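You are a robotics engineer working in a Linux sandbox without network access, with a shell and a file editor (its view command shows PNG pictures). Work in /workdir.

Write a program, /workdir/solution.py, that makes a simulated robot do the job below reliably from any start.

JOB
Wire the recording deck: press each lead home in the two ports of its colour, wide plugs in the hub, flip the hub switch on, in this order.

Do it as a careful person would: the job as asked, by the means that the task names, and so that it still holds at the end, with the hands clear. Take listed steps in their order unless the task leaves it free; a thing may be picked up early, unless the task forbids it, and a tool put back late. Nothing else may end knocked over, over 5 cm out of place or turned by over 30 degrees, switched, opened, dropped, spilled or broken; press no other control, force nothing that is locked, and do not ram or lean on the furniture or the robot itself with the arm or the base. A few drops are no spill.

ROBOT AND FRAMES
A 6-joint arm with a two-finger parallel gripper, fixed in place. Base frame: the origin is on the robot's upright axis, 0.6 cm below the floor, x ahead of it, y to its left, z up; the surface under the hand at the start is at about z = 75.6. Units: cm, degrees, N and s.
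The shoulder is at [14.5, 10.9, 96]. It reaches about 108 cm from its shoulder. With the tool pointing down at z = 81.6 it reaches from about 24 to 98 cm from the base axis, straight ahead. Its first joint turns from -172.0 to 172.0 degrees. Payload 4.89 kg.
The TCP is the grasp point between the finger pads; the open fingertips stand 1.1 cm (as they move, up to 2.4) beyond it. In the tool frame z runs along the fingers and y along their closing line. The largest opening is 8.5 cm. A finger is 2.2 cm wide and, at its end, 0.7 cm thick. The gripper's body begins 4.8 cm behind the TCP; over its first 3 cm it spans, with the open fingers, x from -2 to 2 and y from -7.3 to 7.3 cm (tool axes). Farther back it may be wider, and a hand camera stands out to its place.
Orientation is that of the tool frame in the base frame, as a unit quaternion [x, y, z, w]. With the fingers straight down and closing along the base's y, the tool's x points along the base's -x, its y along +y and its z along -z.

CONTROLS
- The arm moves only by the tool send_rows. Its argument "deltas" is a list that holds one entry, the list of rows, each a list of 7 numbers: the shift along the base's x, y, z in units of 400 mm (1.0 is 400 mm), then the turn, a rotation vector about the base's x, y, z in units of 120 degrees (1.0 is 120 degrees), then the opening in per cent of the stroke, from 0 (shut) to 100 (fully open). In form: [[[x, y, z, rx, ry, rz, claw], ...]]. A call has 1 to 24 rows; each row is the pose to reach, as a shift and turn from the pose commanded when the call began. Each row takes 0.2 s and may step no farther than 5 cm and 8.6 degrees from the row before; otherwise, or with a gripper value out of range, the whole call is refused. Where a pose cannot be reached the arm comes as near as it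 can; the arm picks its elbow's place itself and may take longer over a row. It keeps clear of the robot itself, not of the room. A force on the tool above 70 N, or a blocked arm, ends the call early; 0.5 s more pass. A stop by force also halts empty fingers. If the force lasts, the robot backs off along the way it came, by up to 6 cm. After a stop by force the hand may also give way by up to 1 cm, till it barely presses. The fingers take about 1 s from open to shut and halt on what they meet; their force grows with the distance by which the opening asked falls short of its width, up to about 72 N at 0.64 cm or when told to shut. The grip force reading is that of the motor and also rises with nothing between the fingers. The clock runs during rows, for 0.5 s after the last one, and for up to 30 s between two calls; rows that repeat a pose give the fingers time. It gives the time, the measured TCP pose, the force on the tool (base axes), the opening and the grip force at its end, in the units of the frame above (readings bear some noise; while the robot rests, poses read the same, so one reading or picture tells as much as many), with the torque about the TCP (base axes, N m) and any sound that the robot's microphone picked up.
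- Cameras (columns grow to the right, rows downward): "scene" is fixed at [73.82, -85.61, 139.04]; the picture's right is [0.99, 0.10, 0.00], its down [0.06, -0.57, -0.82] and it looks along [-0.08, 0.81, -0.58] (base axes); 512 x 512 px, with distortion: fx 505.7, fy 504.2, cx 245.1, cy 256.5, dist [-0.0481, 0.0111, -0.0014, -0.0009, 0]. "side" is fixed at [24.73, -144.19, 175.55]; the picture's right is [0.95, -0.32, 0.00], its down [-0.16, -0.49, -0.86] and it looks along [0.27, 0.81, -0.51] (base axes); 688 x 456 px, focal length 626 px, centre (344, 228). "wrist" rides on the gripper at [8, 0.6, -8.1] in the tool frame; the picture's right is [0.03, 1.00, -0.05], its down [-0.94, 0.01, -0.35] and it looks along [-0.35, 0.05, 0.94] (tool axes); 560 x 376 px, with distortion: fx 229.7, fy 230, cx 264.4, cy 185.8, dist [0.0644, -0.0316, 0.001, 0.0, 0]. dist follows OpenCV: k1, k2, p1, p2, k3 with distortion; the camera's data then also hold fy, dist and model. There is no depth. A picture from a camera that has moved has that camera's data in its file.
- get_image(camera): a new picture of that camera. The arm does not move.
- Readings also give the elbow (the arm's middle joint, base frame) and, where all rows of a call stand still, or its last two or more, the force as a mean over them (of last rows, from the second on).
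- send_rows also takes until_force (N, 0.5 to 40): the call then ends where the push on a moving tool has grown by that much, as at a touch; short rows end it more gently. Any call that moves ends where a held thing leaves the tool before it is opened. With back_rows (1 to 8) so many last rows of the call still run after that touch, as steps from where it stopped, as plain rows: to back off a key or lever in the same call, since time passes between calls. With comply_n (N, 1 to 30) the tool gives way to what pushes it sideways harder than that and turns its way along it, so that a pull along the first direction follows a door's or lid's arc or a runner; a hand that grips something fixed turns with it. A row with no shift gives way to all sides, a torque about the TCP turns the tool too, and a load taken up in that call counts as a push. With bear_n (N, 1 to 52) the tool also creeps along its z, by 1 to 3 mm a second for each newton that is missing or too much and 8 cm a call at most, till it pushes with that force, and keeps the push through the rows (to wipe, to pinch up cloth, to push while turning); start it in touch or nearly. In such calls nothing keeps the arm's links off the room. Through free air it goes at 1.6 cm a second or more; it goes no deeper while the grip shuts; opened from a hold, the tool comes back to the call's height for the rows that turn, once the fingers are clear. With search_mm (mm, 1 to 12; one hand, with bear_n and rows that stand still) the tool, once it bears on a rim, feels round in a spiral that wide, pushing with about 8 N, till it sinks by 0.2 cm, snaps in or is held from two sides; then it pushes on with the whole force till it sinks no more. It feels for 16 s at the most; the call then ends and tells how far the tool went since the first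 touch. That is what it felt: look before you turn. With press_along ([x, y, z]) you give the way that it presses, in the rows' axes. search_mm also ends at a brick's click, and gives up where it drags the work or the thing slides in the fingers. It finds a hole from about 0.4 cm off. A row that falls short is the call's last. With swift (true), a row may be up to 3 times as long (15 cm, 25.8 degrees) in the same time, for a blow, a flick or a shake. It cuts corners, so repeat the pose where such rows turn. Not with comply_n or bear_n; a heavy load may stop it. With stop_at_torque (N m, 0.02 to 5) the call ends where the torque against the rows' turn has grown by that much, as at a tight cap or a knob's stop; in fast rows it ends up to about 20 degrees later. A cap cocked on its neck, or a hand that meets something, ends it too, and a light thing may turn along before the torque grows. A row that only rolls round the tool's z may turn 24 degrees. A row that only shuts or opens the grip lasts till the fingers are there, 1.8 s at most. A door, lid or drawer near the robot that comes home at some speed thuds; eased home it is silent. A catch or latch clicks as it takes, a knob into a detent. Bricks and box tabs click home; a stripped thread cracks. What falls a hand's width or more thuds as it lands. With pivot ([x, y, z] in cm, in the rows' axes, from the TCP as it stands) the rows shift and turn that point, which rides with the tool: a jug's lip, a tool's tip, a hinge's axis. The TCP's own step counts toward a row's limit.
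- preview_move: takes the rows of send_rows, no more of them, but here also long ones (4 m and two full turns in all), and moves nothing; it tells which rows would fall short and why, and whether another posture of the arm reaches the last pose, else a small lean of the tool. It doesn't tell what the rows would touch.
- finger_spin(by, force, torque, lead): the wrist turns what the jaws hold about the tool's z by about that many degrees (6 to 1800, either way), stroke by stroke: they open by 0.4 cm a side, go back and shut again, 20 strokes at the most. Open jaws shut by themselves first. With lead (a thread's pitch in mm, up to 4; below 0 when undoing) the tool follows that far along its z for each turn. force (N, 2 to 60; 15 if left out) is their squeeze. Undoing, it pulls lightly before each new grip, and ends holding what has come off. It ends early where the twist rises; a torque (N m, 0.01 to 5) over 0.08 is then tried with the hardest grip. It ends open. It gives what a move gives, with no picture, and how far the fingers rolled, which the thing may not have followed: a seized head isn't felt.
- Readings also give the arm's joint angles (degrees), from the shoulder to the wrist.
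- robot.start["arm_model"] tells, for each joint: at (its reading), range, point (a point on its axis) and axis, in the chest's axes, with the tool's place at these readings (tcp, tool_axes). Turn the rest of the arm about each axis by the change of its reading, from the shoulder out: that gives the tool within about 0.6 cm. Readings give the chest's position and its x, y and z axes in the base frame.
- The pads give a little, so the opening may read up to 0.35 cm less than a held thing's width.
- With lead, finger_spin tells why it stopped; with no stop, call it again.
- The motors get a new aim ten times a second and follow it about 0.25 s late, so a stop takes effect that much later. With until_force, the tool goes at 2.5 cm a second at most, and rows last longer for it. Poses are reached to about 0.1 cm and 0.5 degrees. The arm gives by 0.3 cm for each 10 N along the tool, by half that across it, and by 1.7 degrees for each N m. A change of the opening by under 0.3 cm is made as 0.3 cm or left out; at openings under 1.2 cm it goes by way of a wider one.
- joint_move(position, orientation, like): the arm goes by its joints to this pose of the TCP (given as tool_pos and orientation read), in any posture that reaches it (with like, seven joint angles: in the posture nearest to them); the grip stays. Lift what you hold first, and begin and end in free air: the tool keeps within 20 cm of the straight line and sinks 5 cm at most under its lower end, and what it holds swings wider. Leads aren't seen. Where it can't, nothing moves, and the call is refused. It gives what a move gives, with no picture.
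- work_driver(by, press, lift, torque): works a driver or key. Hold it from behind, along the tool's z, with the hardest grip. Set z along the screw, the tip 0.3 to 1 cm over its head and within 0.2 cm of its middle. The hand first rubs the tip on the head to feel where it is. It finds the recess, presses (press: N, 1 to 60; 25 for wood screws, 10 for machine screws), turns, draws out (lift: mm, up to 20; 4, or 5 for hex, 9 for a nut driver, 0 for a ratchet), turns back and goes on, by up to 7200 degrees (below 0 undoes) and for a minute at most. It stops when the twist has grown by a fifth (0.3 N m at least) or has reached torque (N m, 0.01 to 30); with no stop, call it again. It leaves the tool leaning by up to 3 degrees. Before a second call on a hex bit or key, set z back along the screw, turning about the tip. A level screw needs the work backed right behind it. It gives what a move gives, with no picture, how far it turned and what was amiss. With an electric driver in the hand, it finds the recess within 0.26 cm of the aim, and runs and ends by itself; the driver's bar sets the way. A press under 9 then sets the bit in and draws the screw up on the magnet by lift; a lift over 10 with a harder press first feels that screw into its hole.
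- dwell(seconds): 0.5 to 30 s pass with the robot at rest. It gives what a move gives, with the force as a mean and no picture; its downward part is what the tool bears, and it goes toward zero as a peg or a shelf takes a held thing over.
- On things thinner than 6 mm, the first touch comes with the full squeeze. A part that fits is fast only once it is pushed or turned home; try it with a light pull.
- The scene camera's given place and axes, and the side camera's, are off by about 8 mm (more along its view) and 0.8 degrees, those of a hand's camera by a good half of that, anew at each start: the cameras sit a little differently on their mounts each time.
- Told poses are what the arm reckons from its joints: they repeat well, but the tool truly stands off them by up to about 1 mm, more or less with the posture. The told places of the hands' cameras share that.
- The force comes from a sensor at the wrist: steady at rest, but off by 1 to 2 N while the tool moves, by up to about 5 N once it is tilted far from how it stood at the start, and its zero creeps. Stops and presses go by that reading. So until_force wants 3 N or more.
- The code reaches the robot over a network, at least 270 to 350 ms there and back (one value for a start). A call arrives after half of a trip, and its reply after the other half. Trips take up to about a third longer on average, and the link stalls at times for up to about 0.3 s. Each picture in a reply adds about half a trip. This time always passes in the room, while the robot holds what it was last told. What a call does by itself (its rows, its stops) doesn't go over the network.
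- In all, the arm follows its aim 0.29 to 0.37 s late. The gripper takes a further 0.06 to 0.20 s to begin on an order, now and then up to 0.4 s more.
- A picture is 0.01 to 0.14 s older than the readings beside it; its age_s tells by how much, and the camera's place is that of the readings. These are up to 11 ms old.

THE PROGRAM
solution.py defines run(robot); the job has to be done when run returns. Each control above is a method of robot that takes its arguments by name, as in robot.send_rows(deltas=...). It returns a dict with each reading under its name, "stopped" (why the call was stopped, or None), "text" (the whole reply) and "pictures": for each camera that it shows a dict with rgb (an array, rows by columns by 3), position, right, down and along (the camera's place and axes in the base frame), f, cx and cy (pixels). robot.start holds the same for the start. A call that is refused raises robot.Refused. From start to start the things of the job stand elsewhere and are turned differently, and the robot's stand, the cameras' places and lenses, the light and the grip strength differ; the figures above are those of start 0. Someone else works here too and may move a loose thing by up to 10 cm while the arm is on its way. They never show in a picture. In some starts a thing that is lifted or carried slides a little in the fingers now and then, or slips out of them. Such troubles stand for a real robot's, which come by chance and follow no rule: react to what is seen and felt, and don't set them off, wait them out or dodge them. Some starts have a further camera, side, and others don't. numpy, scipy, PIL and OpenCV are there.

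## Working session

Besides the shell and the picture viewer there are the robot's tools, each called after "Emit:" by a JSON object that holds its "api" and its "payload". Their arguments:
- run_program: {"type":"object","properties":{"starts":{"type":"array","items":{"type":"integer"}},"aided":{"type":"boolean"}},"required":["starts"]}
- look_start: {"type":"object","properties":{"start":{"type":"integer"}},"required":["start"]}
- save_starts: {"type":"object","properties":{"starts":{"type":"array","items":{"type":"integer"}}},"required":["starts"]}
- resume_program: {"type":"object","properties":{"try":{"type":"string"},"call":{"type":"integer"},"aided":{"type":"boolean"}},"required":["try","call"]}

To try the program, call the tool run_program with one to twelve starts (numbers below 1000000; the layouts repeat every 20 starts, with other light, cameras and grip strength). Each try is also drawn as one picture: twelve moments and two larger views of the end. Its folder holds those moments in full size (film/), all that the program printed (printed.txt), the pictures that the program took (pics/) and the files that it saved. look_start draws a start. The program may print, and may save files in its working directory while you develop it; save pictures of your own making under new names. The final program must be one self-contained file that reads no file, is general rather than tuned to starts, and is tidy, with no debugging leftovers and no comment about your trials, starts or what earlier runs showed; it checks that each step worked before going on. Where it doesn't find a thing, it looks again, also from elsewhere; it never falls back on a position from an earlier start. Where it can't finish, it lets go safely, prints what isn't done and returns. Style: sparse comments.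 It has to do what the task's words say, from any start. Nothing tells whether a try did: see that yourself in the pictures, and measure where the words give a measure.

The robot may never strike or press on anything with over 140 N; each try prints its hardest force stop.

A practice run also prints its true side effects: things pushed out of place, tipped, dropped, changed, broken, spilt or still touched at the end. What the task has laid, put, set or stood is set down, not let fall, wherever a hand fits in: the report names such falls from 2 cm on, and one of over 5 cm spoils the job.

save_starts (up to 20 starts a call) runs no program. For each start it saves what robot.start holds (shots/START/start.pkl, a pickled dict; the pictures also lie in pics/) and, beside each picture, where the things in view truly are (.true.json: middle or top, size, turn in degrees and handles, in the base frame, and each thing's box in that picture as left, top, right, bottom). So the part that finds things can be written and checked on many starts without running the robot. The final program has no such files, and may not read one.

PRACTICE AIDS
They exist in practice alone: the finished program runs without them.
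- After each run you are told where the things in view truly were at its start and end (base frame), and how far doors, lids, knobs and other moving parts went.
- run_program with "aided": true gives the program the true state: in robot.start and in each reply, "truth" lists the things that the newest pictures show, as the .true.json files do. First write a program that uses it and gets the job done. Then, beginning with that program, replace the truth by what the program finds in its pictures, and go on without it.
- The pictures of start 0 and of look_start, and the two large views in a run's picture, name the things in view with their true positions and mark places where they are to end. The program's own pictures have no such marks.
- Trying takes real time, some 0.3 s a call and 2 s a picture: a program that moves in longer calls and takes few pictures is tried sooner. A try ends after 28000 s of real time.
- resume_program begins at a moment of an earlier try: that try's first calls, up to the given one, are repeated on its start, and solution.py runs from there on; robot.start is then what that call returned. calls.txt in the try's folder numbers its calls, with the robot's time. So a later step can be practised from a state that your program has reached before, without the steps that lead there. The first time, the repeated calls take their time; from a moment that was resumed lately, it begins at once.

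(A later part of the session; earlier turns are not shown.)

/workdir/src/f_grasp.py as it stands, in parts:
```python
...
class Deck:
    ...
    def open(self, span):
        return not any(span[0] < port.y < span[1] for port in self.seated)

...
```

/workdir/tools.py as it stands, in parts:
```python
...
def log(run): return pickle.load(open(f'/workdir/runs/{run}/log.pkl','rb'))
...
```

```bash
cd /workdir && cat wj.py; for s in 40 41 42 43 44 45 46 47; do echo "== $s"; grep -E "^  -> (narrow)|jab|blocked|^      -?[0-9]|^  -> " runs/049_start$s/notes.txt | awk '/^  -> /{p=($0 ~ /narrow|again/)} p' | cut -c1-110; done | head -330
```

```text
from tools import *
import sys,glob,re
from scipy.spatial.transform import Rotation
np.set_printoptions(precision=1,suppress=True)
for d in sorted(glob.glob(f'runs/{sys.argv[1]}*')):
    run=d.split('/')[-1]; L=log(run); t=open(d+'/notes.txt').read()
    m=re.search(r'frame \[(.*?)\] (\S+)',t); R=Rotation.from_euler('z',float(m[2]),degrees=True).as_matrix(); o=np.array([float(x) for x in m[1].split()])
    out=[]; z=np.zeros(3)
    F=lambda r:np.array(r.get('mean force',r['force']))@R
    for i,(n,k,r) in enumerate(L):
        if n!='send_rows': continue
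        P=(np.array(r['tool_pos'])-o)@R
        if P[0]<-6 and r['gripper_force']>5: z=F(r)
        rows=np.array(k['deltas'][0])
        if P[2]<7 and len(rows)==3 and len(k)==1 and r['gripper_force']>5 and (rows[0,:3]-rows[1,:3])@R[:,0]>0.002:
            f0=F(L[i-2][2])-z; f1=F(L[i-1][2])-z
            out.append(f"y{P[1]:.0f}({f0[0]:.0f},{f0[1]:.1f},{f0[2]:.1f})r{f1[0]:.0f}{'+' if 'snap' in str(r.get('heard')) else '-'}")
    print(run,' '.join(out))
== 40
  -> narrow green to 14.5
      -0.65 [-0.7  -0.02  0.02] [-1.98 -0.24  0.62] 1.28 
      -0.35 [-0.56 -0.01  0.03] [-7.16 -0.35  1.01] 1.28 
      jab -0.82 [-0.03  0.02  0.05] [-14.32  -0.64   1.  ] ['heard: snap']
  -> narrow yellow to 21.0
      -0.65 [-0.71 -0.   -0.03] [-1.21  0.21 -0.63] 1.28 
      -0.35 [-0.52  0.02 -0.02] [-5.95 -0.4  -0.57] 1.28 
      jab -0.82 [ 0.03  0.   -0.02] [-10.87  -1.38   0.5 ] ['heard: snap']
  -> narrow red to 27.5
  -> narrow white to -14.5
      -0.65 [-0.66  0.04 -0.03] [-0.35 -0.28 -2.12] 1.28 
      -0.35 [-0.48  0.02 -0.04] [-5.1  -0.02 -1.15] 1.28 
      jab -0.75 [ 0.11 -0.01 -0.03] [-13.39  -1.14   0.4 ] ['heard: snap']
== 41
  -> narrow green to 14.5
  -> narrow green to 14.5
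      -0.65 [-0.66  0.02 -0.01] [-0.9   0.39 -0.23] 1.29 
      -0.35 [-0.48 -0.01  0.  ] [-5.68  0.55 -0.43] 1.29 
      jab -0.77 [ 0.09 -0.03  0.05] [-11.34  -1.16   1.3 ] ['heard: snap']
  -> narrow yellow to 21.0
      -0.65 [-0.73  0.01 -0.03] [-0.16  0.51 -1.25] 1.33 
      -0.35 [-0.48  0.   -0.05] [-5.08  0.16 -0.91] 1.29 
      jab -0.75 [ 0.08 -0.03 -0.04] [-9.01 -1.3   0.9 ] ['heard: snap']
  -> narrow white to -14.5
      -0.65 [-0.65 -0.    0.04] [ 0.03  0.46 -0.74] 1.29 
      -0.35 [-0.45 -0.06  0.04] [-3.29  1.23  2.35] 1.29 
      -0.05 [-0.27 -0.04  0.07] [-9.42  0.9   3.74] 1.29 
      jab -0.69 [ 0.15 -0.03  0.03] [-12.56   1.63   4.7 ] ['heard: snap']
  -> narrow red to 27.5
      -0.65 [-0.71 -0.06 -0.08] [ 0.08  0.37 -0.07] 1.29 
      -0.35 [-0.45 -0.04 -0.02] [-4.11 -0.59  0.11] 1.29 
      jab -0.69 [ 0.13  0.   -0.04] [-9.92  0.51  1.3 ] ['heard: snap']
== 42
  -> narrow green to 14.5
      -0.65 [-0.69  0.01 -0.03] [-1.37  0.27 -0.9 ] 1.29 
      -0.35 [-0.54  0.01 -0.03] [-5.64  0.55  0.92] 1.29 
      jab -0.82 [ 0.32 -0.01 -0.02] [-0.2   1.39  0.4 ] ['heard: snap']
  -> narrow yellow to 21.0
      -0.65 [-0.67 -0.04 -0.02] [-1.79  0.4  -1.02] 1.29 
      -0.35 [-0.53 -0.05 -0.02] [-5.12  0.58  0.07] 1.29 
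      jab -0.80 [ 0.4   0.   -0.02] [ 0.29  2.77 -0.2 ] 
      0.35 [ 0.4   0.   -0.02] [ 0.23  2.86 -0.64] 1.29 
      0.65 [ 0.41  0.   -0.01] [-5.98  3.03  1.14] 1.29 
      jab -2.09 [ 1.27 -0.07 -0.02] [-7.87  0.52  1.2 ] 
      1.41 [ 1.27 -0.07 -0.02] [-7.74  0.26  1.32] 1.29 
      jab -0.18 [ 2.18 -0.08 -0.1 ] [-2.25  1.48 -2.8 ] 
      2.27 [ 2.18 -0.08 -0.09] [-2.3   1.06 -3.25] 1.29 
      2.57 [ 2.39 -0.04 -0.07] [-7.06  0.18 -2.  ] 1.29 
      jab -0.15 [ 3.39 -0.08 -0.13] [ 0.03  1.82 -1.7 ] 
      3.35 [ 3.39 -0.07 -0.13] [-0.8  0.7 -2.1] 1.29 
      3.65 [ 3.45 -0.04 -0.13] [-7.52  0.04 -1.29] 1.29 
      jab 3.00 [ 4.72 -0.11 -0.05] [-0.62 -0.6  -2.  ] 
  -> narrow yellow to 21.0
      -0.65 [-0.67 -0.06 -0.04] [-1.95  0.33 -0.62] 1.29 
      -0.35 [-0.51 -0.05 -0.02] [-5.93 -0.23  0.5 ] 1.29 
      jab -0.81 [ 0.38 -0.03 -0.03] [-0.33  1.26 -0.1 ] 
      0.34 [ 0.38 -0.03 -0.03] [-0.11  1.8  -0.21] 1.29 
      0.64 [ 0.5  -0.01 -0.02] [-7.77  0.87  1.18] 1.29 
      jab -2.06 [ 1.44 -0.01 -0.04] [-1.58  1.95 -1.1 ] 
      1.44 [ 1.44 -0.01 -0.04] [-0.92  2.19 -1.19] 1.29 
      1.74 [ 1.55 -0.02 -0.02] [-7.98  1.31  0.92] 1.29 
      jab 0.09 [ 2.48  0.01 -0.04] [-4.08  1.19  0.6 ] 
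      2.54 [ 2.48  0.01 -0.04] [-4.07  1.48  0.48] 1.29 
      jab 0.05 [ 3.58 -0.05 -0.06] [-2.15  0.62 -0.5 ] ['heard: snap']
  -> narrow red to 27.5
   blocked [-0.09 -0.05  0.6 ] [ 0.42 -1.04 -0.6 ] ['stopped in row 17: the force on the tool changed by as mu
      -0.65 [-0.61  0.02 -0.01] [-2.02  0.22 -0.68] 1.29 
      -0.35 [-0.5   0.04 -0.01] [-6.64  0.38  0.07] 1.29 
      jab -0.82 [ 0.38 -0.01 -0.03] [-0.81  0.44 -0.4 ] 
      0.33 [ 0.38 -0.01 -0.03] [-1.18  0.38 -0.23] 1.29 
      0.63 [ 0.5   0.01 -0.01] [-6.89 -0.28  1.11] 1.29 
      jab -2.03 [ 1.42  0.05 -0.02] [-5.41 -0.   -0.  ] 
      1.47 [ 1.42  0.05 -0.03] [-5.52 -0.09  0.07] 1.29 
      jab 0.04 [ 2.46  0.03 -0.03] [-5.08 -0.14 -0.8 ] 
      2.49 [ 2.47  0.04 -0.03] [-4.87 -0.27 -0.85] 1.29 
      jab 0.01 [ 3.55  0.03 -0.08] [-2.44  0.92 -2.4 ] 
  -> narrow white to -14.5
      -0.65 [-0.61 -0.02  0.01] [-0.88  0.2   0.17] 1.29 
      -0.35 [-0.39 -0.02  0.  ] [-0.73  0.26  0.1 ] 1.29 
      -0.05 [-0.18  0.02 -0.04] [-3.79  0.2  -1.76] 1.29 
      0.25 [ 0.02  0.01 -0.04] [-8.74 -0.86 -0.41] 1.29 
      jab -0.37 [ 0.77  0.04 -0.04] [-0.71 -0.05 -2.3 ] ['heard: snap']
  -> narrow red to 27.5
      -0.65 [-0.63  0.05 -0.03] [-2.35 -0.21 -1.98] 1.29 
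      -0.35 [-0.47  0.05  0.  ] [-6.29  0.07 -1.48] 1.29 
      jab -0.78 [ 0.42  0.05 -0.04] [-1.43  0.92 -2.6 ] 
      0.37 [ 0.42  0.05 -0.04] [-1.34  0.45 -2.9 ] 1.29 
      0.67 [ 0.56  0.04 -0.01] [-6.13  0.03 -2.95] 1.29 
      jab -1.94 [ 1.49  0.01 -0.06] [-6.51 -0.34 -0.9 ] 
      1.56 [ 1.49  0.01 -0.06] [-6.68 -0.4  -1.35] 1.29 
      jab 0.07 [ 2.48 -0.03 -0.08] [-5.89 -1.98 -1.5 ] 
      2.52 [ 2.48 -0.03 -0.08] [-6.2  -1.89 -1.46] 1.29 
      jab -0.03 [ 2.46 -0.03 -0.08] [-0.55 -1.99 -4.9 ] ['stops so far: 1, the hardest at 70 N', 'stopped in r
      3.47 [ 3.31 -0.07 -0.09] [-6.64 -2.09 -5.17] 1.29 ['stops so far: 1, the hardest at 70 N']
      jab 2.89 [ 4.58 -0.03  0.14] [-0.12  0.19 -0.1 ] ['stops so far: 1, the hardest at 70 N']
== 43
  -> narrow green to 14.5
      -0.65 [-0.62 -0.08  0.  ] [-0.74  0.19 -1.56] 1.28 
      -0.35 [-0.43 -0.05 -0.01] [-3.47 -0.42 -0.09] 1.28 
      -0.05 [-0.12 -0.03  0.  ] [-5.61 -0.19  0.04] 1.28 
      jab -0.41 [ 0.29 -0.01 -0.01] [-17.33  -0.53   2.6 ] ['heard: snap']
  -> narrow yellow to 21.0
      -0.65 [-0.66  0.04 -0.05] [ 0.13  0.17 -0.12] 1.28 
      -0.35 [-0.38  0.   -0.05] [-0.73  0.7  -0.68] 1.28 
      -0.05 [-0.18  0.01 -0.05] [-3.41 -0.28  0.13] 1.28 
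      0.25 [ 0.09  0.03 -0.06] [-4.59  0.31  0.47] 1.28 
      jab -0.16 [ 0.69 -0.01 -0.03] [-9.42 -2.    2.  ] 
  -> narrow white to -14.5
      -0.65 [-0.68 -0.02  0.  ] [ 0.21 -0.07  0.3 ] 1.28 
      -0.35 [-0.42 -0.04 -0.02] [-2.68 -0.22  0.57] 1.28 
      -0.05 [-0.2  -0.03  0.  ] [-5.83  0.05  1.37] 1.28 
      jab -0.50 [ 0.13  0.02 -0.02] [-19.24   1.28   4.6 ] ['heard: snap']
  -> narrow red to 27.5
      -0.65 [-0.63  0.06  0.04] [ 0.1   0.88 -0.23] 1.28 
      -0.35 [-0.4   0.04  0.03] [-3.42  0.25  0.19] 1.28 
      -0.05 [-0.18  0.02  0.02] [-4.49 -0.37  0.84] 1.28 
      jab -0.43 [ 0.58  0.02 -0.01] [-3.95 -1.16 -0.3 ] ['heard: snap']
== 44
  -> narrow green to 14.5
      -0.65 [-0.68  0.06 -0.06] [-1.05  0.1  -2.67] 1.3 
      -0.35 [-0.52  0.04 -0.04] [-5.15  0.25 -1.04] 1.3 
      jab -0.79 [ 0.34 -0.03 -0.05] [-1.34 -0.79 -1.5 ] ['heard: snap']
  -> narrow yellow to 21.0
      -0.65 [-0.67 -0.   -0.03] [-1.46  0.91 -1.87] 1.3 
      -0.35 [-0.49  0.01 -0.02] [-3.79  1.29  0.11] 1.3 
      -0.05 [-0.29  0.01 -0.01] [-7.24  0.19  0.84] 1.3 
      jab -0.63 [ 0.44  0.04 -0.04] [-3.01  1.57 -0.8 ] ['heard: snap']
  -> narrow red to 27.5
   blocked [-0.26 -0.08  1.81] [ 0.24  0.56 -0.7 ] ['stopped in row 15: the force on the tool changed by as mu
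      -0.65 [-0.68  0.02 -0.09] [-1.49  0.95 -2.03] 1.3 
      -0.35 [-0.47  0.07 -0.1 ] [-4.2   1.17 -3.43] 1.3 
      jab -0.71 [ 0.46  0.06 -0.08] [ 0.88  1.54 -4.2 ] 
      0.44 [ 0.44  0.06 -0.08] [ 0.7   1.4  -3.94] 1.3 
      0.74 [ 0.5   0.05 -0.06] [-6.72  0.56 -2.48] 1.3 
      jab -2.02 [ 1.29 -0.   -0.07] [-7.34 -1.01 -0.9 ] 
      1.48 [ 1.3  -0.01 -0.08] [-7.39 -1.03 -1.03] 1.3 
      jab -0.14 [ 2.14  0.02 -0.11] [-6.1 -1.  -1.6] 
      2.31 [ 2.14  0.02 -0.11] [-5.94 -0.91 -1.51] 1.3 
      jab -0.36 [ 3.09  0.01 -0.13] [-1.07  0.26 -3.4 ] 
  -> again red 27.5 -0.45
  -> again red 27.5 -0.61
  -> again red 27.5 -0.61
  -> again red 27.5 -0.62
  -> again red 27.5 -0.63
  -> narrow white to -14.5
  -> narrow white to -14.5
      -0.65 [-0.72 -0.01 -0.03] [-0.83  1.27 -1.44] 1.3 
      -0.35 [-0.51 -0.02 -0.03] [-4.7   1.85 -0.5 ] 1.3 
      jab -0.77 [ 0.33 -0.01 -0.05] [-0.49  3.1  -1.3 ] ['heard: snap']
  -> again blue -27.2 -0.19
      -0.21 [-0.29 -0.    0.01] [-5.61  0.45  0.72] 1.19 
      jab -0.57 [ 0.68  0.02 -0.01] [-1.26  1.01 -0.5 ] ['heard: snap']
  -> narrow red to 27.5
  -> narrow red to 27.5
      -0.65 [-0.7  -0.04  0.01] [-0.36  1.29 -0.78] 1.3 
      -0.35 [-0.43  0.05 -0.04] [-1.92  0.59 -2.28] 1.3 
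      -0.05 [-0.26  0.04 -0.02] [-6.1   0.61 -0.98] 1.3 
      jab -0.56 [ 0.61  0.02 -0.04] [ 0.26  1.49 -1.7 ] 
      0.59 [ 0.61  0.01 -0.04] [ 0.95  1.81 -1.42] 1.3 
      0.89 [ 0.63  0.02 -0.01] [-7.15  0.87 -0.65] 1.3 
      jab -1.91 [ 1.45  0.   -0.04] [-6.5   1.01 -0.6 ] ['heard: snap']
== 45
  -> narrow green to 14.5
      -0.65 [-0.67 -0.02 -0.02] [-0.07  0.3  -0.72] 1.27 
      -0.35 [-0.44  0.   -0.01] [-4.81 -0.28  0.43] 1.27 
      jab -0.70 [ 0.45 -0.01 -0.03] [-0.29 -0.51 -0.1 ] ['heard: snap']
  -> narrow yellow to 21.0
      -0.65 [-0.68 -0.1  -0.07] [-1.26  0.39 -0.  ] 1.27 
      -0.35 [-0.55 -0.06 -0.07] [-6.3  -0.16  0.91] 1.27 
      jab -0.82 [ 0.35  0.02 -0.06] [-1.07  2.17  0.3 ] ['heard: snap']
  -> narrow red to 27.5
   blocked [-0.41 -0.2   1.79] [ 1.88 -4.43 -1.6 ] ['stopped in row 14: the force on the tool changed by as mu
      -0.65 [-0.63  0.2   0.13] [0.11 0.73 0.24] 1.27 
      -0.35 [-0.61  0.2   0.14] [-9.25 -0.4   2.12] 1.27 
  -> again red 27.5 0.7
  -> again red 27.5 -0.06
  -> again green 14.5 -0.23
  -> narrow white to -14.5
  -> narrow white to -14.5
      -0.65 [-0.65  0.03 -0.02] [-0.06  0.43 -0.24] 1.32 
      -0.35 [-0.5   0.02 -0.05] [-3.69  0.29  1.22] 1.32 
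      -0.05 [-0.36  0.02 -0.02] [-9.61 -0.76  2.93] 1.32 
      jab -0.79 [ 0.15 -0.02 -0.03] [-5.9  -0.01  1.6 ] ['heard: snap']
  -> narrow red to 27.5
  -> narrow red to 27.5
   blocked [-0.29 -0.17  1.67] [ 1.1  -3.07 -1.6 ] ['stopped in row 14: the force on the tool changed by as mu
      -0.65 [-0.64  0.13  0.16] [0.72 0.86 0.67] 1.27 
      -0.35 [-0.6   0.16  0.17] [-8.18  0.39  2.73] 1.27 
  -> again yellow 21.0 -0.14
  -> again yellow 21.0 -0.3
  -> narrow red to 27.5
   blocked [-0.16 -0.07  1.07] [ 1.52 -3.29 -0.9 ] ['stopped in row 16: the force on the tool changed by as mu
      -0.65 [-0.75  0.12  0.16] [ 1.51 -0.25  0.46] 1.27 
      -0.35 [-0.56  0.08  0.07] [-2.27 -0.8   0.26] 1.27 
      -0.05 [-0.37  0.05  0.08] [-7.93 -2.32  0.38] 1.27 
      jab -0.73 [0.41 0.05 0.08] [ 3.4  -0.38 -2.5 ] 
      0.42 [0.41 0.05 0.08] [ 3.34 -0.37 -2.7 ] 1.27 
      0.72 [0.43 0.07 0.1 ] [-4.11 -1.47 -1.06] 1.27 
      jab -2.00 [1.25 0.12 0.06] [-6.3  -0.54  1.3 ] 
      1.50 [1.25 0.12 0.06] [-6.12 -0.54  1.01] 1.27 
      jab -0.15 [ 2.13 -0.01  0.09] [-4.17 -4.83  1.9 ] 
      2.30 [ 2.13 -0.01  0.09] [-4.17 -4.83  1.74] 1.27 
      jab -0.31 [ 3.16 -0.11  0.12] [ 1.04 -6.29  0.1 ] 
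      3.19 [ 3.16 -0.11  0.12] [ 0.88 -6.21 -0.06] 1.27 
      3.49 [ 3.17 -0.11  0.13] [-7.38 -9.19  2.39] 1.27 
      jab 2.72 [ 4.49 -0.09  0.06] [ 3.64 -5.58 -2.3 ] 
  -> again green 14.5 -0.32
  -> again yellow 5.1 -0.1
== 46
  -> narrow green to 14.5
      -0.65 [-0.7  -0.01 -0.04] [ 0.39  0.18 -1.34] 1.27 
      -0.35 [-0.47 -0.04 -0.02] [-3.81  0.53 -2.1 ] 1.27 
      -0.05 [-0.31 -0.02 -0.02] [-8.55 -1.14 -1.11] 1.27 
      jab -0.70 [ 0.29 -0.01 -0.04] [-5.64 -0.28 -1.6 ] ['heard: snap']
  -> narrow yellow to 21.0
  -> narrow yellow to 21.0
      -0.65 [-0.63  0.06 -0.03] [ 0.87  0.22 -0.16] 1.27 
      -0.35 [-0.42  0.04 -0.05] [-2.7   0.55 -0.76] 1.27 
      -0.05 [-0.35 -0.   -0.04] [-10.8   -1.18   1.44] 1.27 
      jab -0.81 [ 0.26 -0.04  0.01] [-3.05 -2.31  0.1 ] ['heard: snap']
  -> narrow white to -14.5
  -> narrow white to -14.5
  -> narrow white to -14.5
  -> narrow white to -14.5
  -> narrow white to -14.5
      -0.65 [-0.72 -0.02  0.02] [ 0.67 -0.11 -0.56] 1.27 
      -0.35 [-0.38  0.03 -0.01] [-1.13  0.21 -0.62] 1.27 
      -0.05 [-0.22 -0.01 -0.  ] [-5.54  0.39  0.63] 1.27 
      jab -0.50 [ 0.66  0.02 -0.02] [-0.82 -0.06 -1.  ] ['heard: snap']
  -> again orange -20.5 -0.22
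  -> again orange -20.5 -0.21
  -> again orange -20.5 -0.19
      -0.15 [-0.23 -0.08  0.05] [-2.56 -1.73  0.88] 1.12 
      0.15 [-0.22 -0.12  0.06] [-8.85 -1.72  2.31] 1.12 
      jab -0.61 [0.51 0.07 0.06] [-1.41  3.53  1.8 ] ['heard: snap']
  -> narrow red to 27.5
      -0.65 [-0.71 -0.07 -0.04] [-0.43  0.27  0.56] 1.27 
      -0.35 [-0.55 -0.01 -0.  ] [-5.98 -1.33  0.59] 1.27 
      jab -0.82 [ 0.36 -0.04 -0.02] [ 0.19 -0.05  2.  ] ['heard: snap']
== 47
  -> narrow green to 14.5
      -0.65 [-0.66  0.01 -0.01] [-2.69 -0.53  0.68] 1.27 
      -0.35 [-0.48 -0.   -0.02] [-7.17 -1.22  1.61] 1.27 
      jab -0.82 [ 0.08 -0.03 -0.01] [-11.32  -1.73   2.5 ] ['heard: snap']
  -> narrow white to -14.5
      -0.65 [-0.66  0.04  0.  ] [-0.37 -0.39  0.22] 1.27 
      -0.35 [-0.35  0.01 -0.01] [ 0.09 -0.2   0.17] 1.27 
      -0.05 [-0.13 -0.01 -0.12] [-3.62  0.33 -0.62] 1.27 
      0.25 [-0.03  0.02 -0.08] [-9.29  0.42 -0.43] 1.27 
      jab -0.44 [ 0.56 -0.04 -0.08] [-5.48 -1.18 -1.  ] ['heard: snap']
  -> again orange -20.5 -0.78
      -0.70 [-0.79 -0.05 -0.02] [-3.91 -0.53  2.45] 1.21 
      -0.40 [-0.58 -0.05 -0.04] [-5.96 -0.29  2.62] 1.21 
      -0.10 [-0.46 -0.08 -0.02] [-10.88   0.55   3.33] 1.21 
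      jab -0.82 [-0.33  0.01 -0.04] [-21.43   1.77   5.1 ] 
      0.33 [-0.31  0.01 -0.05] [-21.33   1.99   5.11] 1.21 
      jab -3.02 [ 0.1   0.01 -0.11] [-14.05   3.04   3.6 ] ['heard: snap']
  -> narrow yellow to 21.0
      -0.65 [-0.65  0.05 -0.03] [-0.48  0.02  1.45] 1.27 
      -0.35 [-0.49  0.07 -0.02] [-4.82 -0.43  2.19] 1.27 
      jab -0.75 [-0.3   0.07  0.04] [-22.86  -1.95   7.4 ] 
      0.40 [-0.3   0.07  0.03] [-22.73  -2.15   7.45] 1.27 
      jab -3.02 [-0.24  0.03 -0.17] [-25.79  -2.48   4.3 ] 
      0.48 [-0.24  0.03 -0.17] [-25.85  -2.55   4.19] 1.27 
      jab -1.92 [-0.21  0.03 -0.14] [-25.02  -1.32   3.3 ] 
      0.53 [-0.21  0.03 -0.14] [-25.04  -1.04   3.26] 1.27 
      jab -3.02 [-0.05  0.06 -0.15] [-20.23  -1.61   2.2 ] 
      0.48 [-0.04  0.06 -0.15] [-20.21  -1.66   2.05] 1.27 
      jab -0.92 [ 0.21  0.13 -0.07] [-17.86  -0.44   3.3 ] 
      0.57 [ 0.45 -0.02 -0.01] [-6.44 -8.5  -7.24] 1.27 
      jab 0.14 [ 0.87  0.   -0.  ] [-17.53  -8.48  -3.1 ] ['heard: snap']
  -> narrow red to 27.5
   blocked [-0.82 -0.38  1.93] [ 0.41 -2.02  1.7 ] ['stopped in row 13: the force on the tool changed by as mu
      -0.65 [-0.72 -0.06 -0.02] [-0.7  -1.4   0.51] 1.27 
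      -0.35 [-0.5   0.01 -0.04] [-5.09 -2.11  0.79] 1.27 
      jab -0.77 [-0.28 -0.03 -0.  ] [-21.32  -4.1    5.2 ] 
      0.38 [-0.28 -0.03 -0.  ] [-21.36  -4.07   4.92] 1.27 
      jab -3.02 [-0.23 -0.   -0.01] [-25.32  -4.01   4.8 ] 
      0.48 [-0.23 -0.   -0.01] [-25.03  -3.83   4.8 ] 1.27 
      jab -1.92 [-0.21  0.02 -0.1 ] [-25.12  -1.92   4.1 ] 
      0.53 [-0.2   0.02 -0.1 ] [-25.08  -2.     4.2 ] 1.27 
      jab -3.02 [-0.01  0.   -0.28] [-16.04  -0.54  -1.1 ] 
      0.48 [-0.01  0.   -0.28] [-16.03  -0.26  -1.24] 1.27 
      jab -0.74 [ 0.65  0.07 -0.17] [-10.26   1.19   0.1 ] 
   blocked [-1.2  -0.52  1.99] [ 0.06 -2.91  1.6 ] ['stopped in row 12: the force on the tool changed by as mu
  -> narrow red to 27.5
   blocked [-1.43 -0.6   1.89] [ 0.34 -2.11  1.1 ] ['stopped in row 12: the force on the tool changed by as mu
      -0.65 [-0.69  0.06 -0.05] [-1.36 -1.73 -0.44] 1.27 
      -0.35 [-0.52  0.08 -0.06] [-4.47 -1.78 -1.19] 1.27 
      jab -0.77 [-0.26  0.08  0.01] [-20.1   -3.13   4.8 ] 
      0.38 [-0.26  0.08  0.01] [-20.03  -3.26   4.62] 1.27 
      jab -3.02 [-0.23  0.09 -0.13] [-23.82  -3.83   3.4 ] 
      0.48 [-0.23  0.09 -0.13] [-23.86  -3.82   3.27] 1.27 
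      jab -1.92 [-0.2   0.04 -0.1 ] [-23.53  -4.34   3.1 ] 
      0.53 [-0.2   0.04 -0.1 ] [-23.6   -4.48   2.99] 1.27 
      jab -3.02 [ 0.01  0.03 -0.13] [-16.36  -2.04   0.8 ] 
      0.48 [ 0.01  0.03 -0.13] [-16.4   -1.97   0.9 ] 1.27 
      jab -0.73 [ 0.59  0.11 -0.05] [-12.73  -0.94   1.1 ] 
   blocked [-1.37 -0.57  1.99] [ 0.14 -2.2   1.4 ] ['stopped in row 12: the force on the tool changed by as mu
  -> narrow red to 27.5
   blocked [-1.54 -0.7   1.88] [ 0.27 -1.8   1.9 ] ['stopped in row 11: the force on the tool changed by as mu
      -0.65 [-0.7   0.12 -0.01] [-0.59 -0.61  1.46] 1.27 
      -0.35 [-0.5   0.07  0.02] [-4.53 -1.87  0.14] 1.27 
      jab -0.75 [-0.23  0.18  0.02] [-20.15  -2.45   2.8 ] 
      0.40 [-0.23  0.18  0.01] [-20.08  -2.47   2.98] 1.27 
      jab -3.02 [-0.23  0.1  -0.1 ] [-20.26  -3.35   1.7 ] 
      0.48 [-0.22  0.1  -0.08] [-19.91  -3.81   2.06] 1.27 
      jab -1.92 [-0.15  0.06  0.01] [-21.05  -8.23   4.4 ] 
      0.53 [-0.15  0.06  0.01] [-21.19  -8.36   4.21] 1.27 
      jab -3.02 [-0.06  0.04 -0.09] [-15.73  -7.43   2.3 ] 
      0.48 [-0.06  0.04 -0.09] [-15.53  -7.57   2.  ] 1.27 
      jab -0.78 [0.47 0.05 0.  ] [-12.54  -7.78   3.1 ] 
  -> narrow red to 27.5
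  -> narrow red to 27.5
  -> narrow red to 27.5
   blocked [-1.85 -0.86  1.95] [ 1.28 -3.81  0.9 ] ['stopped in row 11: the force on the tool changed by as mu
   blocked [-1.56 -0.35  1.87] [ 0.39 -1.4   1.1 ] ['stopped in row 3: the force on the tool changed by as muc
      -0.65 [-0.68 -0.02 -0.03] [-2.37 -1.52 -1.08] 1.27 
      -0.35 [-0.52 -0.01 -0.03] [-6.46 -1.28 -0.5 ] 1.27 
      jab -0.82 [-0.34 -0.01 -0.01] [-23.62  -4.18   2.5 ] 
      0.33 [-0.34 -0.01 -0.01] [-23.46  -4.18   2.33] 1.27 
      jab -3.02 [-0.25  0.01 -0.08] [-25.42  -3.27   2.8 ] 
      0.48 [-0.25  0.01 -0.08] [-25.45  -3.16   3.01] 1.27 
      jab -1.92 [-0.17 -0.   -0.09] [-24.52  -3.57   1.3 ] 
      0.53 [-0.17  0.01 -0.09] [-24.45  -3.22   1.43] 1.27 
      jab -3.02 [ 0.06 -0.04 -0.19] [-15.41  -1.32  -1.8 ] 
      0.48 [ 0.06 -0.05 -0.19] [-15.09  -1.31  -1.75] 1.33 
      jab -0.64 [ 0.92  0.03 -0.03] [-5.89  1.03  0.7 ] 
   blocked [-1.49 -0.78  2.08] [ 1.18 -4.31  1.6 ] ['stopped in row 12: the force on the tool changed by as mu
```

```bash
cd /workdir && for r in 040_start17 042_start4 043_start4 044_start4; do echo == $r; cat runs/$r/printed.txt | cut -c1-200; done; ls runs | tr '\n' ' '
```

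```text
== 040_start17
['wide yellow plug', 'wide green plug', 'narrow green plug']
(-2.3, 2.0, 1.05) 0 t 1.50 end [ 1.25 -0.03 -0.  ] [ 5.  2. -2.] moved [0.57 0.  ] at 0.6 -0.6 plug [-1.41  0.01  2.52] ['heard: snap']
      out 2 1 [-8.5  -0.02  0.  ]
EXC
== 042_start4
['wide green plug', 'narrow green plug', 'narrow white plug']
   onset -0.79 [-0.63 -0.    0.  ] [-4.  1. -0.] [-1.89 -0.02  2.34] 90
(-0.2, 3, 1.2) (0, 0, 0) t 1.50 end [ 1.1  -0.   -0.05] [ 1.  1. -1.] moved [ 1.14 -0.02] at 1.1 0.8 plug [-2.09  0.07  2.34] 90 
   onset -0.79 [-0.59 -0.03 -0.04] [-6.  2.  1.] [-1.9   0.02  2.34] 90
(-0.2, 2.2, 1.0) (0, 0, 0) t 1.50 end [ 1.22  0.05 -0.07] [ 9.  2. -3.] moved [0.57 0.04] at 1.7 1.4 plug [-1.43  0.03  2.34] 91 ['heard: snap']
      out 0 0 [1.71 0.02 0.  ]
   onset -0.81 [-0.58  0.01  0.  ] [-7.  2.  0.] [-1.84  0.04  2.24] 93
(-2.3, 2.0, 1.05) (0.1, 0, 0) t 1.60 end [ 1.17  0.02 -0.19] [ 6.  3. -3.] moved [0.84 0.02] at 2.5 2.1 plug [-1.76  0.01  2.14] 96 
   onset -0.82 [-0.61  0.02 -0.09] [-6.  0. -2.] [-1.86  0.04  2.14] 95
(-2.3, 2.0, 1.05) (0.2, 0, 0) t 1.50 end [ 0.89 -0.   -0.28] [-0.  0. -7.] moved [0.76 0.05] at 3.3 3.0 plug [-2.02 -0.03  2.14] 96 
   onset -0.77 [-0.55  0.01 -0.1 ] [-7.  1. -3.] [-1.89  0.04  2.14] 96
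(-1.2, 2.0, 0.9) (0.1, 0, 0) t 1.60 end [ 0.75 -0.02 -0.22] [ 1.  2. -5.] moved [0.65 0.11] at 4.0 3.7 plug [-2.04 -0.06  2.14] 96 
   onset -0.63 [-0.41 -0.01 -0.12] [-7.  1. -2.] [-1.82 -0.03  2.14] 96
(-2.3, 1.6, 0.8) (0.1, 0, 0) t 1.50 end [ 0.79  0.02 -0.25] [ 4.  1. -5.] moved [0.55 0.06] at 4.5 4.4 plug [-1.83  0.01  2.14] 97 
   onset -0.65 [-0.46 -0.01 -0.06] [-6.  2. -1.] [-1.93  0.04  2.14] 95
(-4.1, 2.9, 1.45) (0.2, 0, 0) t 1.50 end [ 1.35 -0.03  0.02] [ 1.  1. -1.] moved [1.34 0.05] at 5.8 5.6 plug [-2.22  0.11  2.44] 97 
   onset -0.50 [-0.23  0.02 -0.09] [-8.  3. -1.] [-1.81  0.07  2.14] 96
(-2.3, 2.0, 1.05) (0.3, 0, 0) t 1.70 end [ 0.94 -0.05 -0.35] [-0.  2. -8.] moved [0.87 0.08] at 6.7 6.3 plug [-2.08 -0.02  2.14] 96 
   onset -0.43 [-0.23  0.   -0.06] [-6.  3. -1.] [-1.86  0.    2.14] 96
(-2.3, 2.0, 1.05) (0, 0, 0) t 1.60 end [ 0.95 -0.1  -0.19] [ 0.  1. -5.] moved [0.96 0.08] at 7.7 7.1 plug [-2.09  0.    2.04] 99 
   onset -0.48 [-0.22 -0.02 -0.14] [-8.  4. -1.] [-1.88  0.    2.04] 97
(-2.3, 2.0, 1.05) (-0.1, 0, 0) t 1.70 end [ 0.96 -0.09 -0.06] [ 1.  1. -2.] moved [0.96 0.05] at 8.6 7.9 plug [-2.19  0.09  2.04] 98 
EXC
== 043_start4
['wide green plug', 'narrow green plug', 'narrow white plug']
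   onset -0.73 [-0.51  0.05 -0.01] [-6.  0.  0.] [-1.76  0.05  2.34] 89
(-2.3, 1.7, 1.4) (0, 0, 0) t 1.60 end [ 1.36  0.02 -0.07] [ 1.  3. -1.] moved [ 1.08 -0.03] at 1.1 1.4 plug [-1.72  0.11  2.34] 91 
   onset -0.83 [-0.66 -0.01 -0.04] [-5.  2.  1.] [-1.96 -0.03  2.34] 91
(-0.2, 1.8, 1.8) (0, 0, 0) t 1.60 end [ 1.57  0.05 -0.04] [-6.  2.  0.] moved [0.67 0.05] at 1.7 1.9 plug [-1.25  0.08  2.34] 91 ['heard: snap']
      out 0 0 [1.75 0.02 0.  ]
   onset -0.78 [-0.63  0.02 -0.06] [-5.  0. -2.] [-1.91 -0.04  2.34] 91
(-3.4, 1.4, 1.4) (0, 0, 0) t 1.60 end [ 1.28  0.01 -0.11] [-2.  2. -1.] moved [0.91 0.08] at 2.7 3.2 plug [-1.74  0.06  2.24] 92 
   level [-3.36 -0.07  2.44] 2 -> [-3.45 -0.04  2.24] 90
   onset -0.81 [-0.66 -0.01  0.08] [-4.  1.  3.] [-1.97  0.02  2.34] 90
(-1.2, 1.6, 1.4) (0, 0, 0) t 1.60 end [1.18 0.02 0.  ] [-7.  2.  2.] moved [0.29 0.02] at 2.9 3.4 plug [-1.21  0.01  2.34] 91 ['heard: snap']
      out 0 0 [2.95 0.11 0.  ]
   onset -0.75 [-0.55 -0.    0.  ] [-6.  0.  2.] [-1.94  0.03  2.34] 91
(-0.4, 1.5, 1.4) (0, 0, 0) t 1.60 end [ 1.23  0.02 -0.01] [-4.  3.  1.] moved [0.74 0.02] at 3.7 4.2 plug [-1.64  0.06  2.34] 91 
   level [-3.34  0.    2.24] 2 -> [-3.47 -0.06  2.34] 89
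   onset -0.78 [-0.55  0.04 -0.02] [-7.  2.  1.] [-1.86  0.03  2.34] 89
(-3.6, 1.2, 1.2) (0, 0, 0) t 1.60 end [ 0.98  0.03 -0.07] [-5.  2.  1.] moved [0.64 0.05] at 4.3 5.0 plug [-1.77  0.02  2.34] 90 
   onset -0.75 [-0.57  0.   -0.07] [-5.  1. -1.] [-1.96  0.09  2.34] 90
(-2.3, 2.0, 2.0) (0, 0, 0) t 1.50 end [ 1.76  0.04 -0.15] [-6.  2.  0.] moved [0.87 0.08] at 5.2 5.7 plug [-1.25  0.07  2.24] 92 ['heard: snap']
      out 0 0 [5.26 0.27 0.  ]
   level [-3.51 -0.07  2.34] 3 -> [-3.51 -0.07  2.34] 90
   onset -0.77 [-0.55  0.02 -0.06] [-6.  1.  1.] [-1.99  0.01  2.34] 89
(-2.3, 1.3, 1.2) (0, 0, 0) t 1.60 end [ 0.9   0.02 -0.08] [-9.  1.  1.] moved [0. 0.] at 5.3 5.9 plug [-1.32  0.08  2.34] 90 ['heard: snap']
      out 0 0 [5.26 0.27 0.  ]
   onset -0.75 [-0.56  0.01 -0.11] [-6.  1. -1.] [-1.99  0.01  2.34] 91
(-6, 1.4, 1.4) (0, 0, 0) t 1.50 end [ 1.15  0.04 -0.16] [-5.  1. -1.] moved [0.7  0.03] at 6.0 6.3 plug [-1.7   0.13  2.24] 92 
   level [-3.44  0.03  2.44] 2 -> [-3.54  0.07  2.34] 90
   onset -0.71 [-0.5   0.05 -0.01] [-6.  1.  2.] [-1.92  0.1   2.34] 90
(-2.3, 1.7, 1.4) (0, 0, 0) t 1.50 end [ 1.19  0.06 -0.04] [-6.  1.  1.] moved [0.38 0.09] at 6.3 6.7 plug [-1.36  0.03  2.34] 91 ['heard: snap']
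      out 0 0 [6.34 0.38 0.  ]
EXC
== 044_start4
002_start0 003_start0 003_start11 003_start12 003_start3 003_start9 004_start0 004_start9 006_start0 006_start9 007_start0 007_start1 007_start10 007_start2 007_start3 007_start5 007_start6 007_start8 008_start0 009_start0 010_start0 011_start0 012_start0 012_start1 013_start0 013_start1 013_start10 013_start2 013_start3 013_start5 013_start6 013_start8 014_start1 015_start0 015_start1 015_start3 015_start4 015_start5 015_start6 015_start7 015_start8 016_start0 017_start0 018_start0 018_start1 018_start13 018_start3 018_start4 018_start7 018_start8 018_start9 019_start4 020_start3 021_start4 022_start3 023_start4 024_start3 025_start3 026_start0 026_start1 026_start14 026_start15 026_start16 026_start3 026_start4 026_start7 027_start3 028_start4 029_start3 030_start3 031_start0 031_start1 031_start14 031_start16 031_start17 031_start18 031_start19 031_start22 031_start4 031_start7 032_start3 033_start4 034_start4 035_start17 036_start17 037_start7 038_start14 038_start17 038_start30 038_start31 038_start4 038_start7 039_start17 040_start17 041_start4 042_start4 043_start4 044_start4 045_start32 045_start33 045_start34 045_start35 045_start36 045_start37 045_start38 045_start39 046_start39 047_start38 048_start35 049_start40 049_start41 049_start42 049_start43 049_start44 049_start45 049_start46 049_start47 
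```

```bash
cd /workdir && cat tools.py | head -40; cat > pf.py <<'E'
# static force profile before each snap
from tools import *
import sys,glob,re
from scipy.spatial.transform import Rotation
np.set_printoptions(precision=1,suppress=True)
for d in sorted(sum((glob.glob(f'runs/{a}*') for a in sys.argv[1:]),[])):
    run=d.split('/')[-1]
    try: L=log(run); t=open(d+'/notes.txt').read()
    except Exception as e: print(run,e); continue
    m=re.search(r'frame \[(.*?)\] (\S+)',t)
    if not m: print(run,'noframe'); continue
    R=Rotation.from_euler('z',float(m[2]),degrees=True).as_matrix(); o=np.array([float(x) for x in m[1].split()])
    F=lambda r:np.array(r.get('mean force',r['force']))@R
    seq=[]; z=np.zeros(3); print('==',run)
    def flush(tag):
        global seq
        if len(seq)>1: print(f' y{seq[0][3]:.0f}',' '.join(f'{a:.2f}:{b:.0f}' for a,b,c,_ in seq[-9:]),tag)
        seq=[]
    for i,(n,k,r) in enumerate(L):
        if n!='send_rows': continue
        P=(np.array(r['tool_pos'])-o)@R
        if P[0]<-6 and r['gripper_force']>5: z=F(r)
        if P[0]>-3.2 and P[2]<7 and P[2]>3.5 and r['gripper_force']>5 and r['opening']>1:
            seq.append((P[0],-(F(r)-z)[0],0,P[1]))
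            if 'snap' in str(r.get('heard')): flush('SNAP')
        else: flush('')
E
python pf.py 012 013 015 2>&1 | cut -c1-170 | head -150
```

```text
import pickle, numpy as np, cv2, json
from PIL import Image
def start(i): return pickle.load(open(f'/workdir/shots/{i}/start.pkl','rb'))
def grid(ims,n):
    h=max(i.shape[0] for i in ims); w=max(i.shape[1] for i in ims)
    r=(len(ims)+n-1)//n
    o=np.zeros((r*h,n*w,3),np.uint8)
    for k,i in enumerate(ims):
        if i.ndim==2: i=np.dstack([i]*3)
        o[k//n*h:k//n*h+i.shape[0],k%n*w:k%n*w+i.shape[1]]=i
    return o
def up(i,s): return cv2.resize(i,None,fx=s,fy=s,interpolation=cv2.INTER_CUBIC)
def save(i,n): Image.fromarray(i).save('/workdir/tmp/'+n+'.png')
def K(p): return np.array([[p['f'],0,p['cx']],[0,p.get('fy',p['f']),p['cy']],[0,0,1.]])
def Rc(p): return np.array([p['right'],p['down'],p['along']],float)
def ray(p,uv):
    n=cv2.undistortPoints(np.array(uv,float).reshape(-1,1,2),K(p),np.array(p.get('dist',np.zeros(5)),float)).reshape(-1,2)
    return np.c_[n,np.ones(len(n))]@Rc(p)
def onz(p,uv,z):
    d=ray(p,uv); o=np.array(p['position']); return o+d*((z-o[2])/d[:,2:3])
def log(run): return pickle.load(open(f'/workdir/runs/{run}/log.pkl','rb'))
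def pics(L,c='wrist'): return [r['pictures'][c] for n,k,r in L[1:] if c in r.get('pictures',{})]
def u8(x): return np.clip(np.nan_to_num(x),0,255).astype(np.uint8)
== 012_start0
== 012_start1
== 013_start0
 y14 -2.84:1 -2.63:8 -2.43:12 -1.92:9 -2.38:1 -0.97:-8 SNAP
 y9 -2.44:0 -1.91:1 -1.66:6 -1.52:10 -1.05:10 SNAP
 y14 -0.90:12 -0.61:14 -0.91:-5 0.29:-7 0.30:-6 1.81:-0 1.62:-0 3.82:0 3.82:0 
== 013_start1
 y14 -2.80:1 -2.61:8 -2.42:14 -2.06:14 -2.56:-1 -1.20:-7 SNAP
 y9 -3.10:0 -2.58:1 -2.32:6 -2.15:10 -1.79:11 -1.65:16 SNAP
 y21 -1.31:11 -1.01:13 -1.47:0 -0.05:-8 -0.04:-5 1.52:1 1.34:0 3.51:1 1.05:-0 
 y21 -2.22:1 4.33:6 4.30:10 1.99:0 
 y6 1.48:-1 1.94:0 2.19:5 2.36:11 2.75:9 SNAP
 y15 3.53:3 3.58:12 3.94:15 3.73:-9 4.83:-6 4.84:-6 6.33:0 6.20:-0 8.61:-8 SNAP
 y18 11.68:-1 3.70:0 8.89:-1 15.94:3 15.93:3 13.51:-0 3.75:-0 3.76:-0 3.18:0 
 y24 18.00:-0 10.04:0 15.02:1 21.77:3 21.74:3 19.37:-0 10.02:1 10.02:1 9.23:-0 
 y24 22.14:8 22.24:7 21.35:0 22.25:8 21.42:1 22.22:7 20.97:-1 22.34:8 18.83:0 
 y17 22.51:8 22.51:8 21.32:1 22.53:9 21.83:0 22.63:9 21.44:0 22.70:9 19.13:-0 
 y21 21.61:-1 19.11:-0 20.52:0 17.95:0 19.91:0 15.08:-0 14.96:0 12.34:-0 13.95:0 
 y21 23.89:7 22.25:-0 23.25:0 21.83:-0 23.86:5 23.02:-0 23.87:8 20.12:0 16.50:-0 
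 y21 22.87:0 22.87:-0 23.01:0 23.01:0 23.18:-0 23.18:-0 23.26:-0 23.26:-0 23.38:0 
 y17 23.31:0 23.31:1 23.40:1 23.40:1 23.47:1 17.30:-1 14.56:-0 10.55:-0 13.48:0 
== 013_start10
 y15 -2.85:2 -2.65:7 -2.45:13 -2.12:13 SNAP
 y15 -2.33:-0 -2.33:3 -2.31:15 -2.28:24 -2.14:30 -2.14:4 
 y9 -2.99:1 -2.72:6 -2.54:10 -2.15:8 SNAP
 y5 -3.06:-0 -2.53:1 -2.34:5 -2.07:9 -1.70:7 SNAP
 y21 -2.88:1 -2.70:5 -2.51:10 -2.16:11 SNAP
 y2 -3.15:0 -2.67:1 -2.36:5 -2.16:9 -1.75:7 SNAP
 y27 -2.81:1 -2.57:5 -2.29:7 -2.08:11 SNAP
 y27 -2.33:15 -2.27:24 -2.18:28 -2.01:28 -1.75:27 -1.60:27 -1.47:27 -1.25:26 -1.24:-0 
 y15 -1.70:0 -1.70:0 -1.66:12 -1.65:22 -1.49:29 -1.45:31 -1.47:1 
 y28 -1.52:-0 -1.51:3 -1.49:14 -1.48:24 -1.32:27 -0.94:21 -1.61:-1 -0.57:5 SNAP
 y-5 -2.75:0 -2.48:3 -2.25:7 -1.93:8 -1.77:15 -1.45:14 SNAP
 y-20 -3.16:0 -2.88:3 -2.69:7 -2.37:7 -2.21:15 -1.76:13 SNAP
 y-14 -2.90:1 -2.31:1 -2.14:6 -1.97:10 -1.57:10 SNAP
 y-20 -2.02:4 -2.00:17 -1.98:26 -1.81:29 -1.69:29 -1.49:27 -1.42:29 -1.40:32 -1.39:1 
 y-8 -2.59:0 -2.07:2 -1.85:7 -1.66:11 -1.22:9 SNAP
== 013_start2
 y14 -2.95:1 -2.71:5 -2.57:12 -2.20:14 SNAP
 y14 -2.30:0 -2.29:4 -2.27:16 -2.24:26 -2.17:30 -2.15:0 
 y14 -2.33:0 -2.33:3 -2.31:13 -2.28:25 -2.22:30 -2.21:31 -2.22:0 
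 y8 -2.72:2 -2.45:7 -2.29:11 -1.93:16 -1.66:19 SNAP
 y21 -2.85:1 -2.64:7 -2.41:12 -2.12:16 SNAP
 y5 -2.71:1 -2.47:4 -2.29:11 -1.97:14 -1.70:15 SNAP
 y-15 -2.77:-0 -2.57:5 -2.42:11 -2.08:14 SNAP
 y-8 -2.80:0 -2.47:1 -2.17:4 -1.91:8 -1.66:13 -1.36:16 SNAP
 y-5 -3.14:1 -2.91:6 -2.66:9 -2.51:15 -2.19:17 -2.01:24 SNAP
 y-21 -3.18:4 -2.93:5 -2.66:12 -2.54:18 -2.11:17 SNAP
== 013_start3
 y14 -2.83:1 -2.59:6 -2.35:9 -2.10:13 SNAP
 y15 -2.34:1 -2.33:4 -2.31:15 -2.30:26 -2.29:31 -2.29:1 
 y14 -2.30:0 -2.28:4 -2.27:15 -2.26:25 -2.24:34 -2.24:1 
 y8 -2.97:1 -2.83:7 -2.78:15 -2.75:26 -2.71:37 -2.34:40 -2.05:36 SNAP
 y15 -2.93:0 -2.37:2 -2.17:6 -2.06:13 -1.96:21 -1.82:27 -1.80:35 -1.89:0 -1.88:1 
 y21 -2.65:2 -2.46:6 -2.24:11 -1.97:14 SNAP
 y5 -2.88:1 -2.67:6 -2.47:11 -2.11:9 SNAP
 y2 -2.92:1 -2.68:4 -2.43:9 -2.11:10 SNAP
 y27 -2.69:1 -2.48:5 -2.32:10 -1.94:9 SNAP
 y28 -2.16:4 -2.15:15 -2.13:26 -1.91:26 -1.71:27 -1.59:28 -1.45:28 -0.54:14 -0.54:5 
 y28 -0.49:10 -0.11:10 -0.29:-9 0.84:-8 0.85:-7 2.33:-1 2.10:-0 4.28:-1 4.27:-1 
== 013_start5
 y15 -3.06:1 -2.79:5 -2.64:12 -2.25:14 SNAP
 y15 -2.51:24 -2.01:17 -2.12:-14 -1.32:-2 -1.31:-4 0.71:-15 0.72:-5 2.66:0 2.68:1 
 y8 -3.00:0 -2.68:1 -2.27:0 -1.97:0 -1.56:1 
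 y8 2.88:5 2.69:6 2.53:3 2.54:3 
 y14 -2.68:0 -2.36:0 -1.98:0 -1.62:0 -1.30:0 -0.92:0 
 y14 4.12:5 4.08:12 3.81:7 3.81:7 
 y9 -2.92:0 -2.53:0 -2.21:0 -1.82:0 -1.49:0 -1.17:0 
 y8 3.40:6 3.19:10 3.01:5 3.01:4 
== 013_start6
 y8 -2.93:1 -2.70:4 -2.47:9 -2.15:13 -1.95:13 SNAP
 y15 -2.72:1 -2.57:7 -2.41:12 -2.00:14 SNAP
 y15 -2.37:23 -1.93:22 -2.29:-10 -1.33:-3 -1.32:-6 0.47:-12 0.33:-5 2.44:-0 2.45:-0 
== 013_start8
 y14 -2.81:-0 -2.60:4 -2.36:10 -2.05:12 SNAP
 y15 -2.28:25 -1.74:15 -1.82:-16 -0.98:-5 -0.98:-6 0.81:-10 0.83:-7 2.84:-1 2.82:-1 
 y-14 -2.77:-0 -2.44:-0 -2.12:-0 -1.79:-0 -1.38:-0 -1.07:0 
 y-14 -0.08:5 -0.10:4 -2.59:-1 
 y-9 -2.97:-0 -2.63:-0 -2.29:-0 -1.97:0 -1.61:0 -1.29:0 
 y-8 0.03:6 0.01:3 -2.42:-0 
 y-8 -2.99:-0 -2.61:0 -2.32:0 -1.92:0 -1.60:0 -1.30:0 
 y-8 0.85:5 0.76:7 0.54:4 0.54:5 
 y-14 -2.80:0 -2.49:1 -2.15:0 -1.82:0 -1.44:0 -1.12:0 
 y-14 -0.04:6 -0.07:5 -0.24:5 -0.24:4 
== 015_start0
 y8 -2.91:0 -2.68:6 -2.51:10 -2.15:10 SNAP
 y14 -2.80:1 -2.59:6 -2.38:11 -2.02:10 SNAP
== 015_start1
 y-14 -2.84:1 -2.62:5 -2.47:9 -2.06:10 SNAP
 y-8 -3.17:1 -2.63:1 -2.43:6 -2.24:11 -1.85:9 SNAP
 y9 -2.96:-0 -2.70:5 -2.52:9 -2.14:9 SNAP
 y15 -2.85:2 -2.67:7 -2.52:11 -2.09:11 SNAP
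 y21 -2.81:-0 -2.56:5 -2.38:11 -2.06:13 -2.05:1 
 y5 -3.09:2 -2.83:5 -2.64:9 -2.22:9 SNAP
 y2 -2.76:2 -2.57:8 -2.39:12 -1.94:9 SNAP
 y28 -2.89:1 -2.68:7 -2.47:12 -2.14:12 -2.15:2 
 y27 -2.84:-0 -2.33:3 -2.30:12 
 y28 -2.95:-0 -1.76:8 -1.87:6 -1.68:11 -1.41:10 -1.41:0 
 y28 -1.82:0 -1.29:2 -1.12:9 -0.91:12 -0.91:0 
== 015_start3
 y8 -3.05:1 -2.80:5 -2.63:10 -2.26:9 SNAP
 y14 -2.78:2 -2.58:7 -2.24:9 SNAP
 y21 -2.80:2 -2.61:6 -2.34:10 -2.07:12 SNAP
 y5 -2.75:0 -2.48:4 -2.29:9 -1.95:9 -1.65:13 SNAP
 y2 -2.87:0 -2.66:4 -2.45:9 -2.11:9 SNAP
 y28 -2.69:1 -2.47:6 -2.20:9 -1.87:10 -1.88:1 
 y27 -2.61:-0 -2.09:1 -1.91:7 -1.65:9 -1.31:9 -1.31:2 
 y-8 -3.04:7 -2.84:10 -2.87:2 
 y-8 -2.87:1 -2.32:1 -2.13:5 -1.96:10 -1.67:13 -1.68:1 
 y-14 -2.59:-0 -2.06:1 -1.68:1 -1.43:4 -1.26:10 -1.26:1 
 y-20 -3.08:1 -2.76:3 -2.43:4 -2.21:8 -1.97:11 -1.97:1 
== 015_start4
 y15 -2.82:1 -2.55:6 -2.29:8 -1.91:7 -1.73:7 -1.53:7 -1.32:8 -1.32:0 
 y15 -2.14:-0 -1.59:1 -1.42:5 -1.16:8 -1.15:1 
== 015_start5
 y9 -2.92:1 -2.66:6 -2.45:11 -2.15:13 SNAP
 y14 -2.76:0 -2.60:6 -2.41:12 -2.02:13 SNAP
 y21 -2.83:2 -2.70:7 -2.52:11 -2.13:14 SNAP
 y5 -2.78:2 -2.54:6 -2.34:11 -2.04:13 -1.88:17 SNAP
 y-9 -2.96:1 -2.78:5 -2.59:10 -2.16:12 SNAP
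 y-15 -2.92:1 -2.70:7 -2.42:13 -2.39:2 
 y-5 -3.04:8 -2.85:14 -2.58:16 -2.40:20 SNAP
 y-20 -2.94:7 -2.61:7 -2.56:18 -2.11:16 -2.09:24 -1.81:22 -1.80:1 
 y-27 -2.73:0 -2.23:1 -2.00:5 -1.81:12 -1.67:16 -1.25:16 SNAP
 y-2 -3.05:0 -2.55:1 -2.32:6 -2.09:12 -1.90:16 -1.58:16 SNAP
 y2 -2.99:2 -2.77:7 -2.59:11 -2.27:17 SNAP
 y27 -3.16:0 -2.73:3 -2.68:12 
 y27 -3.15:0 -2.41:7 -2.48:4 -2.44:14 -2.08:15 -1.82:16 SNAP
== 015_start6
 y9 -2.98:1 -2.79:6 -2.61:11 -2.32:13 -2.06:14 SNAP
 y14 -3.16:1 -2.66:1 -2.42:4 -2.25:11 -1.93:13 SNAP
 y21 -2.92:0 -2.72:5 -2.53:10 -2.18:13 SNAP
 y5 -3.10:1 -2.92:6 -2.69:11 -2.29:12 SNAP
 y-15 -2.86:1 -2.59:6 -2.43:11 -2.07:12 SNAP
 y-8 -2.92:0 -2.74:5 -2.64:14 -2.61:22 -2.25:21 -2.01:25 -1.93:-3 
 y-20 -2.76:0 -2.46:2 -2.18:5 -1.94:7 -1.74:13 -1.49:15 -1.26:20 SNAP
 y-5 -2.90:0 -2.61:2 -2.33:5 -2.09:8 -1.90:14 -1.53:13 SNAP
 y-27 -2.71:1 -2.21:0 -1.98:4 -1.78:10 -1.64:16 -1.24:15 SNAP
 y-2 -2.95:-0 -2.47:0 -2.27:4 -1.99:11 -1.81:15 -1.49:15 SNAP
 y28 -3.13:0 -2.59:1 -2.36:7 -2.20:11 -1.84:14 SNAP
 y2 -2.98:1 -2.78:6 -2.60:11 -2.20:13 SNAP
== 015_start7
 y15 -2.68:2 -2.51:8 -2.31:12 -2.30:3 
 y8 -2.95:6 -2.78:10 -2.39:10 SNAP
== 015_start8
 y15 -2.82:1 -2.68:7 -2.42:12 -2.11:12 SNAP
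 y8 -2.90:1 -2.74:4 -2.53:11 -2.22:14 -2.02:17 SNAP
 y21 -2.71:2 -2.51:6 -2.33:12 -2.01:11 SNAP
 y21 -2.82:0 -2.51:0 -2.41:9 -2.38:19 -2.34:28 -2.22:-4 
 y21 -2.82:-0 -2.39:0 -2.36:9 -2.34:18 -1.93:15 -1.94:0 
```

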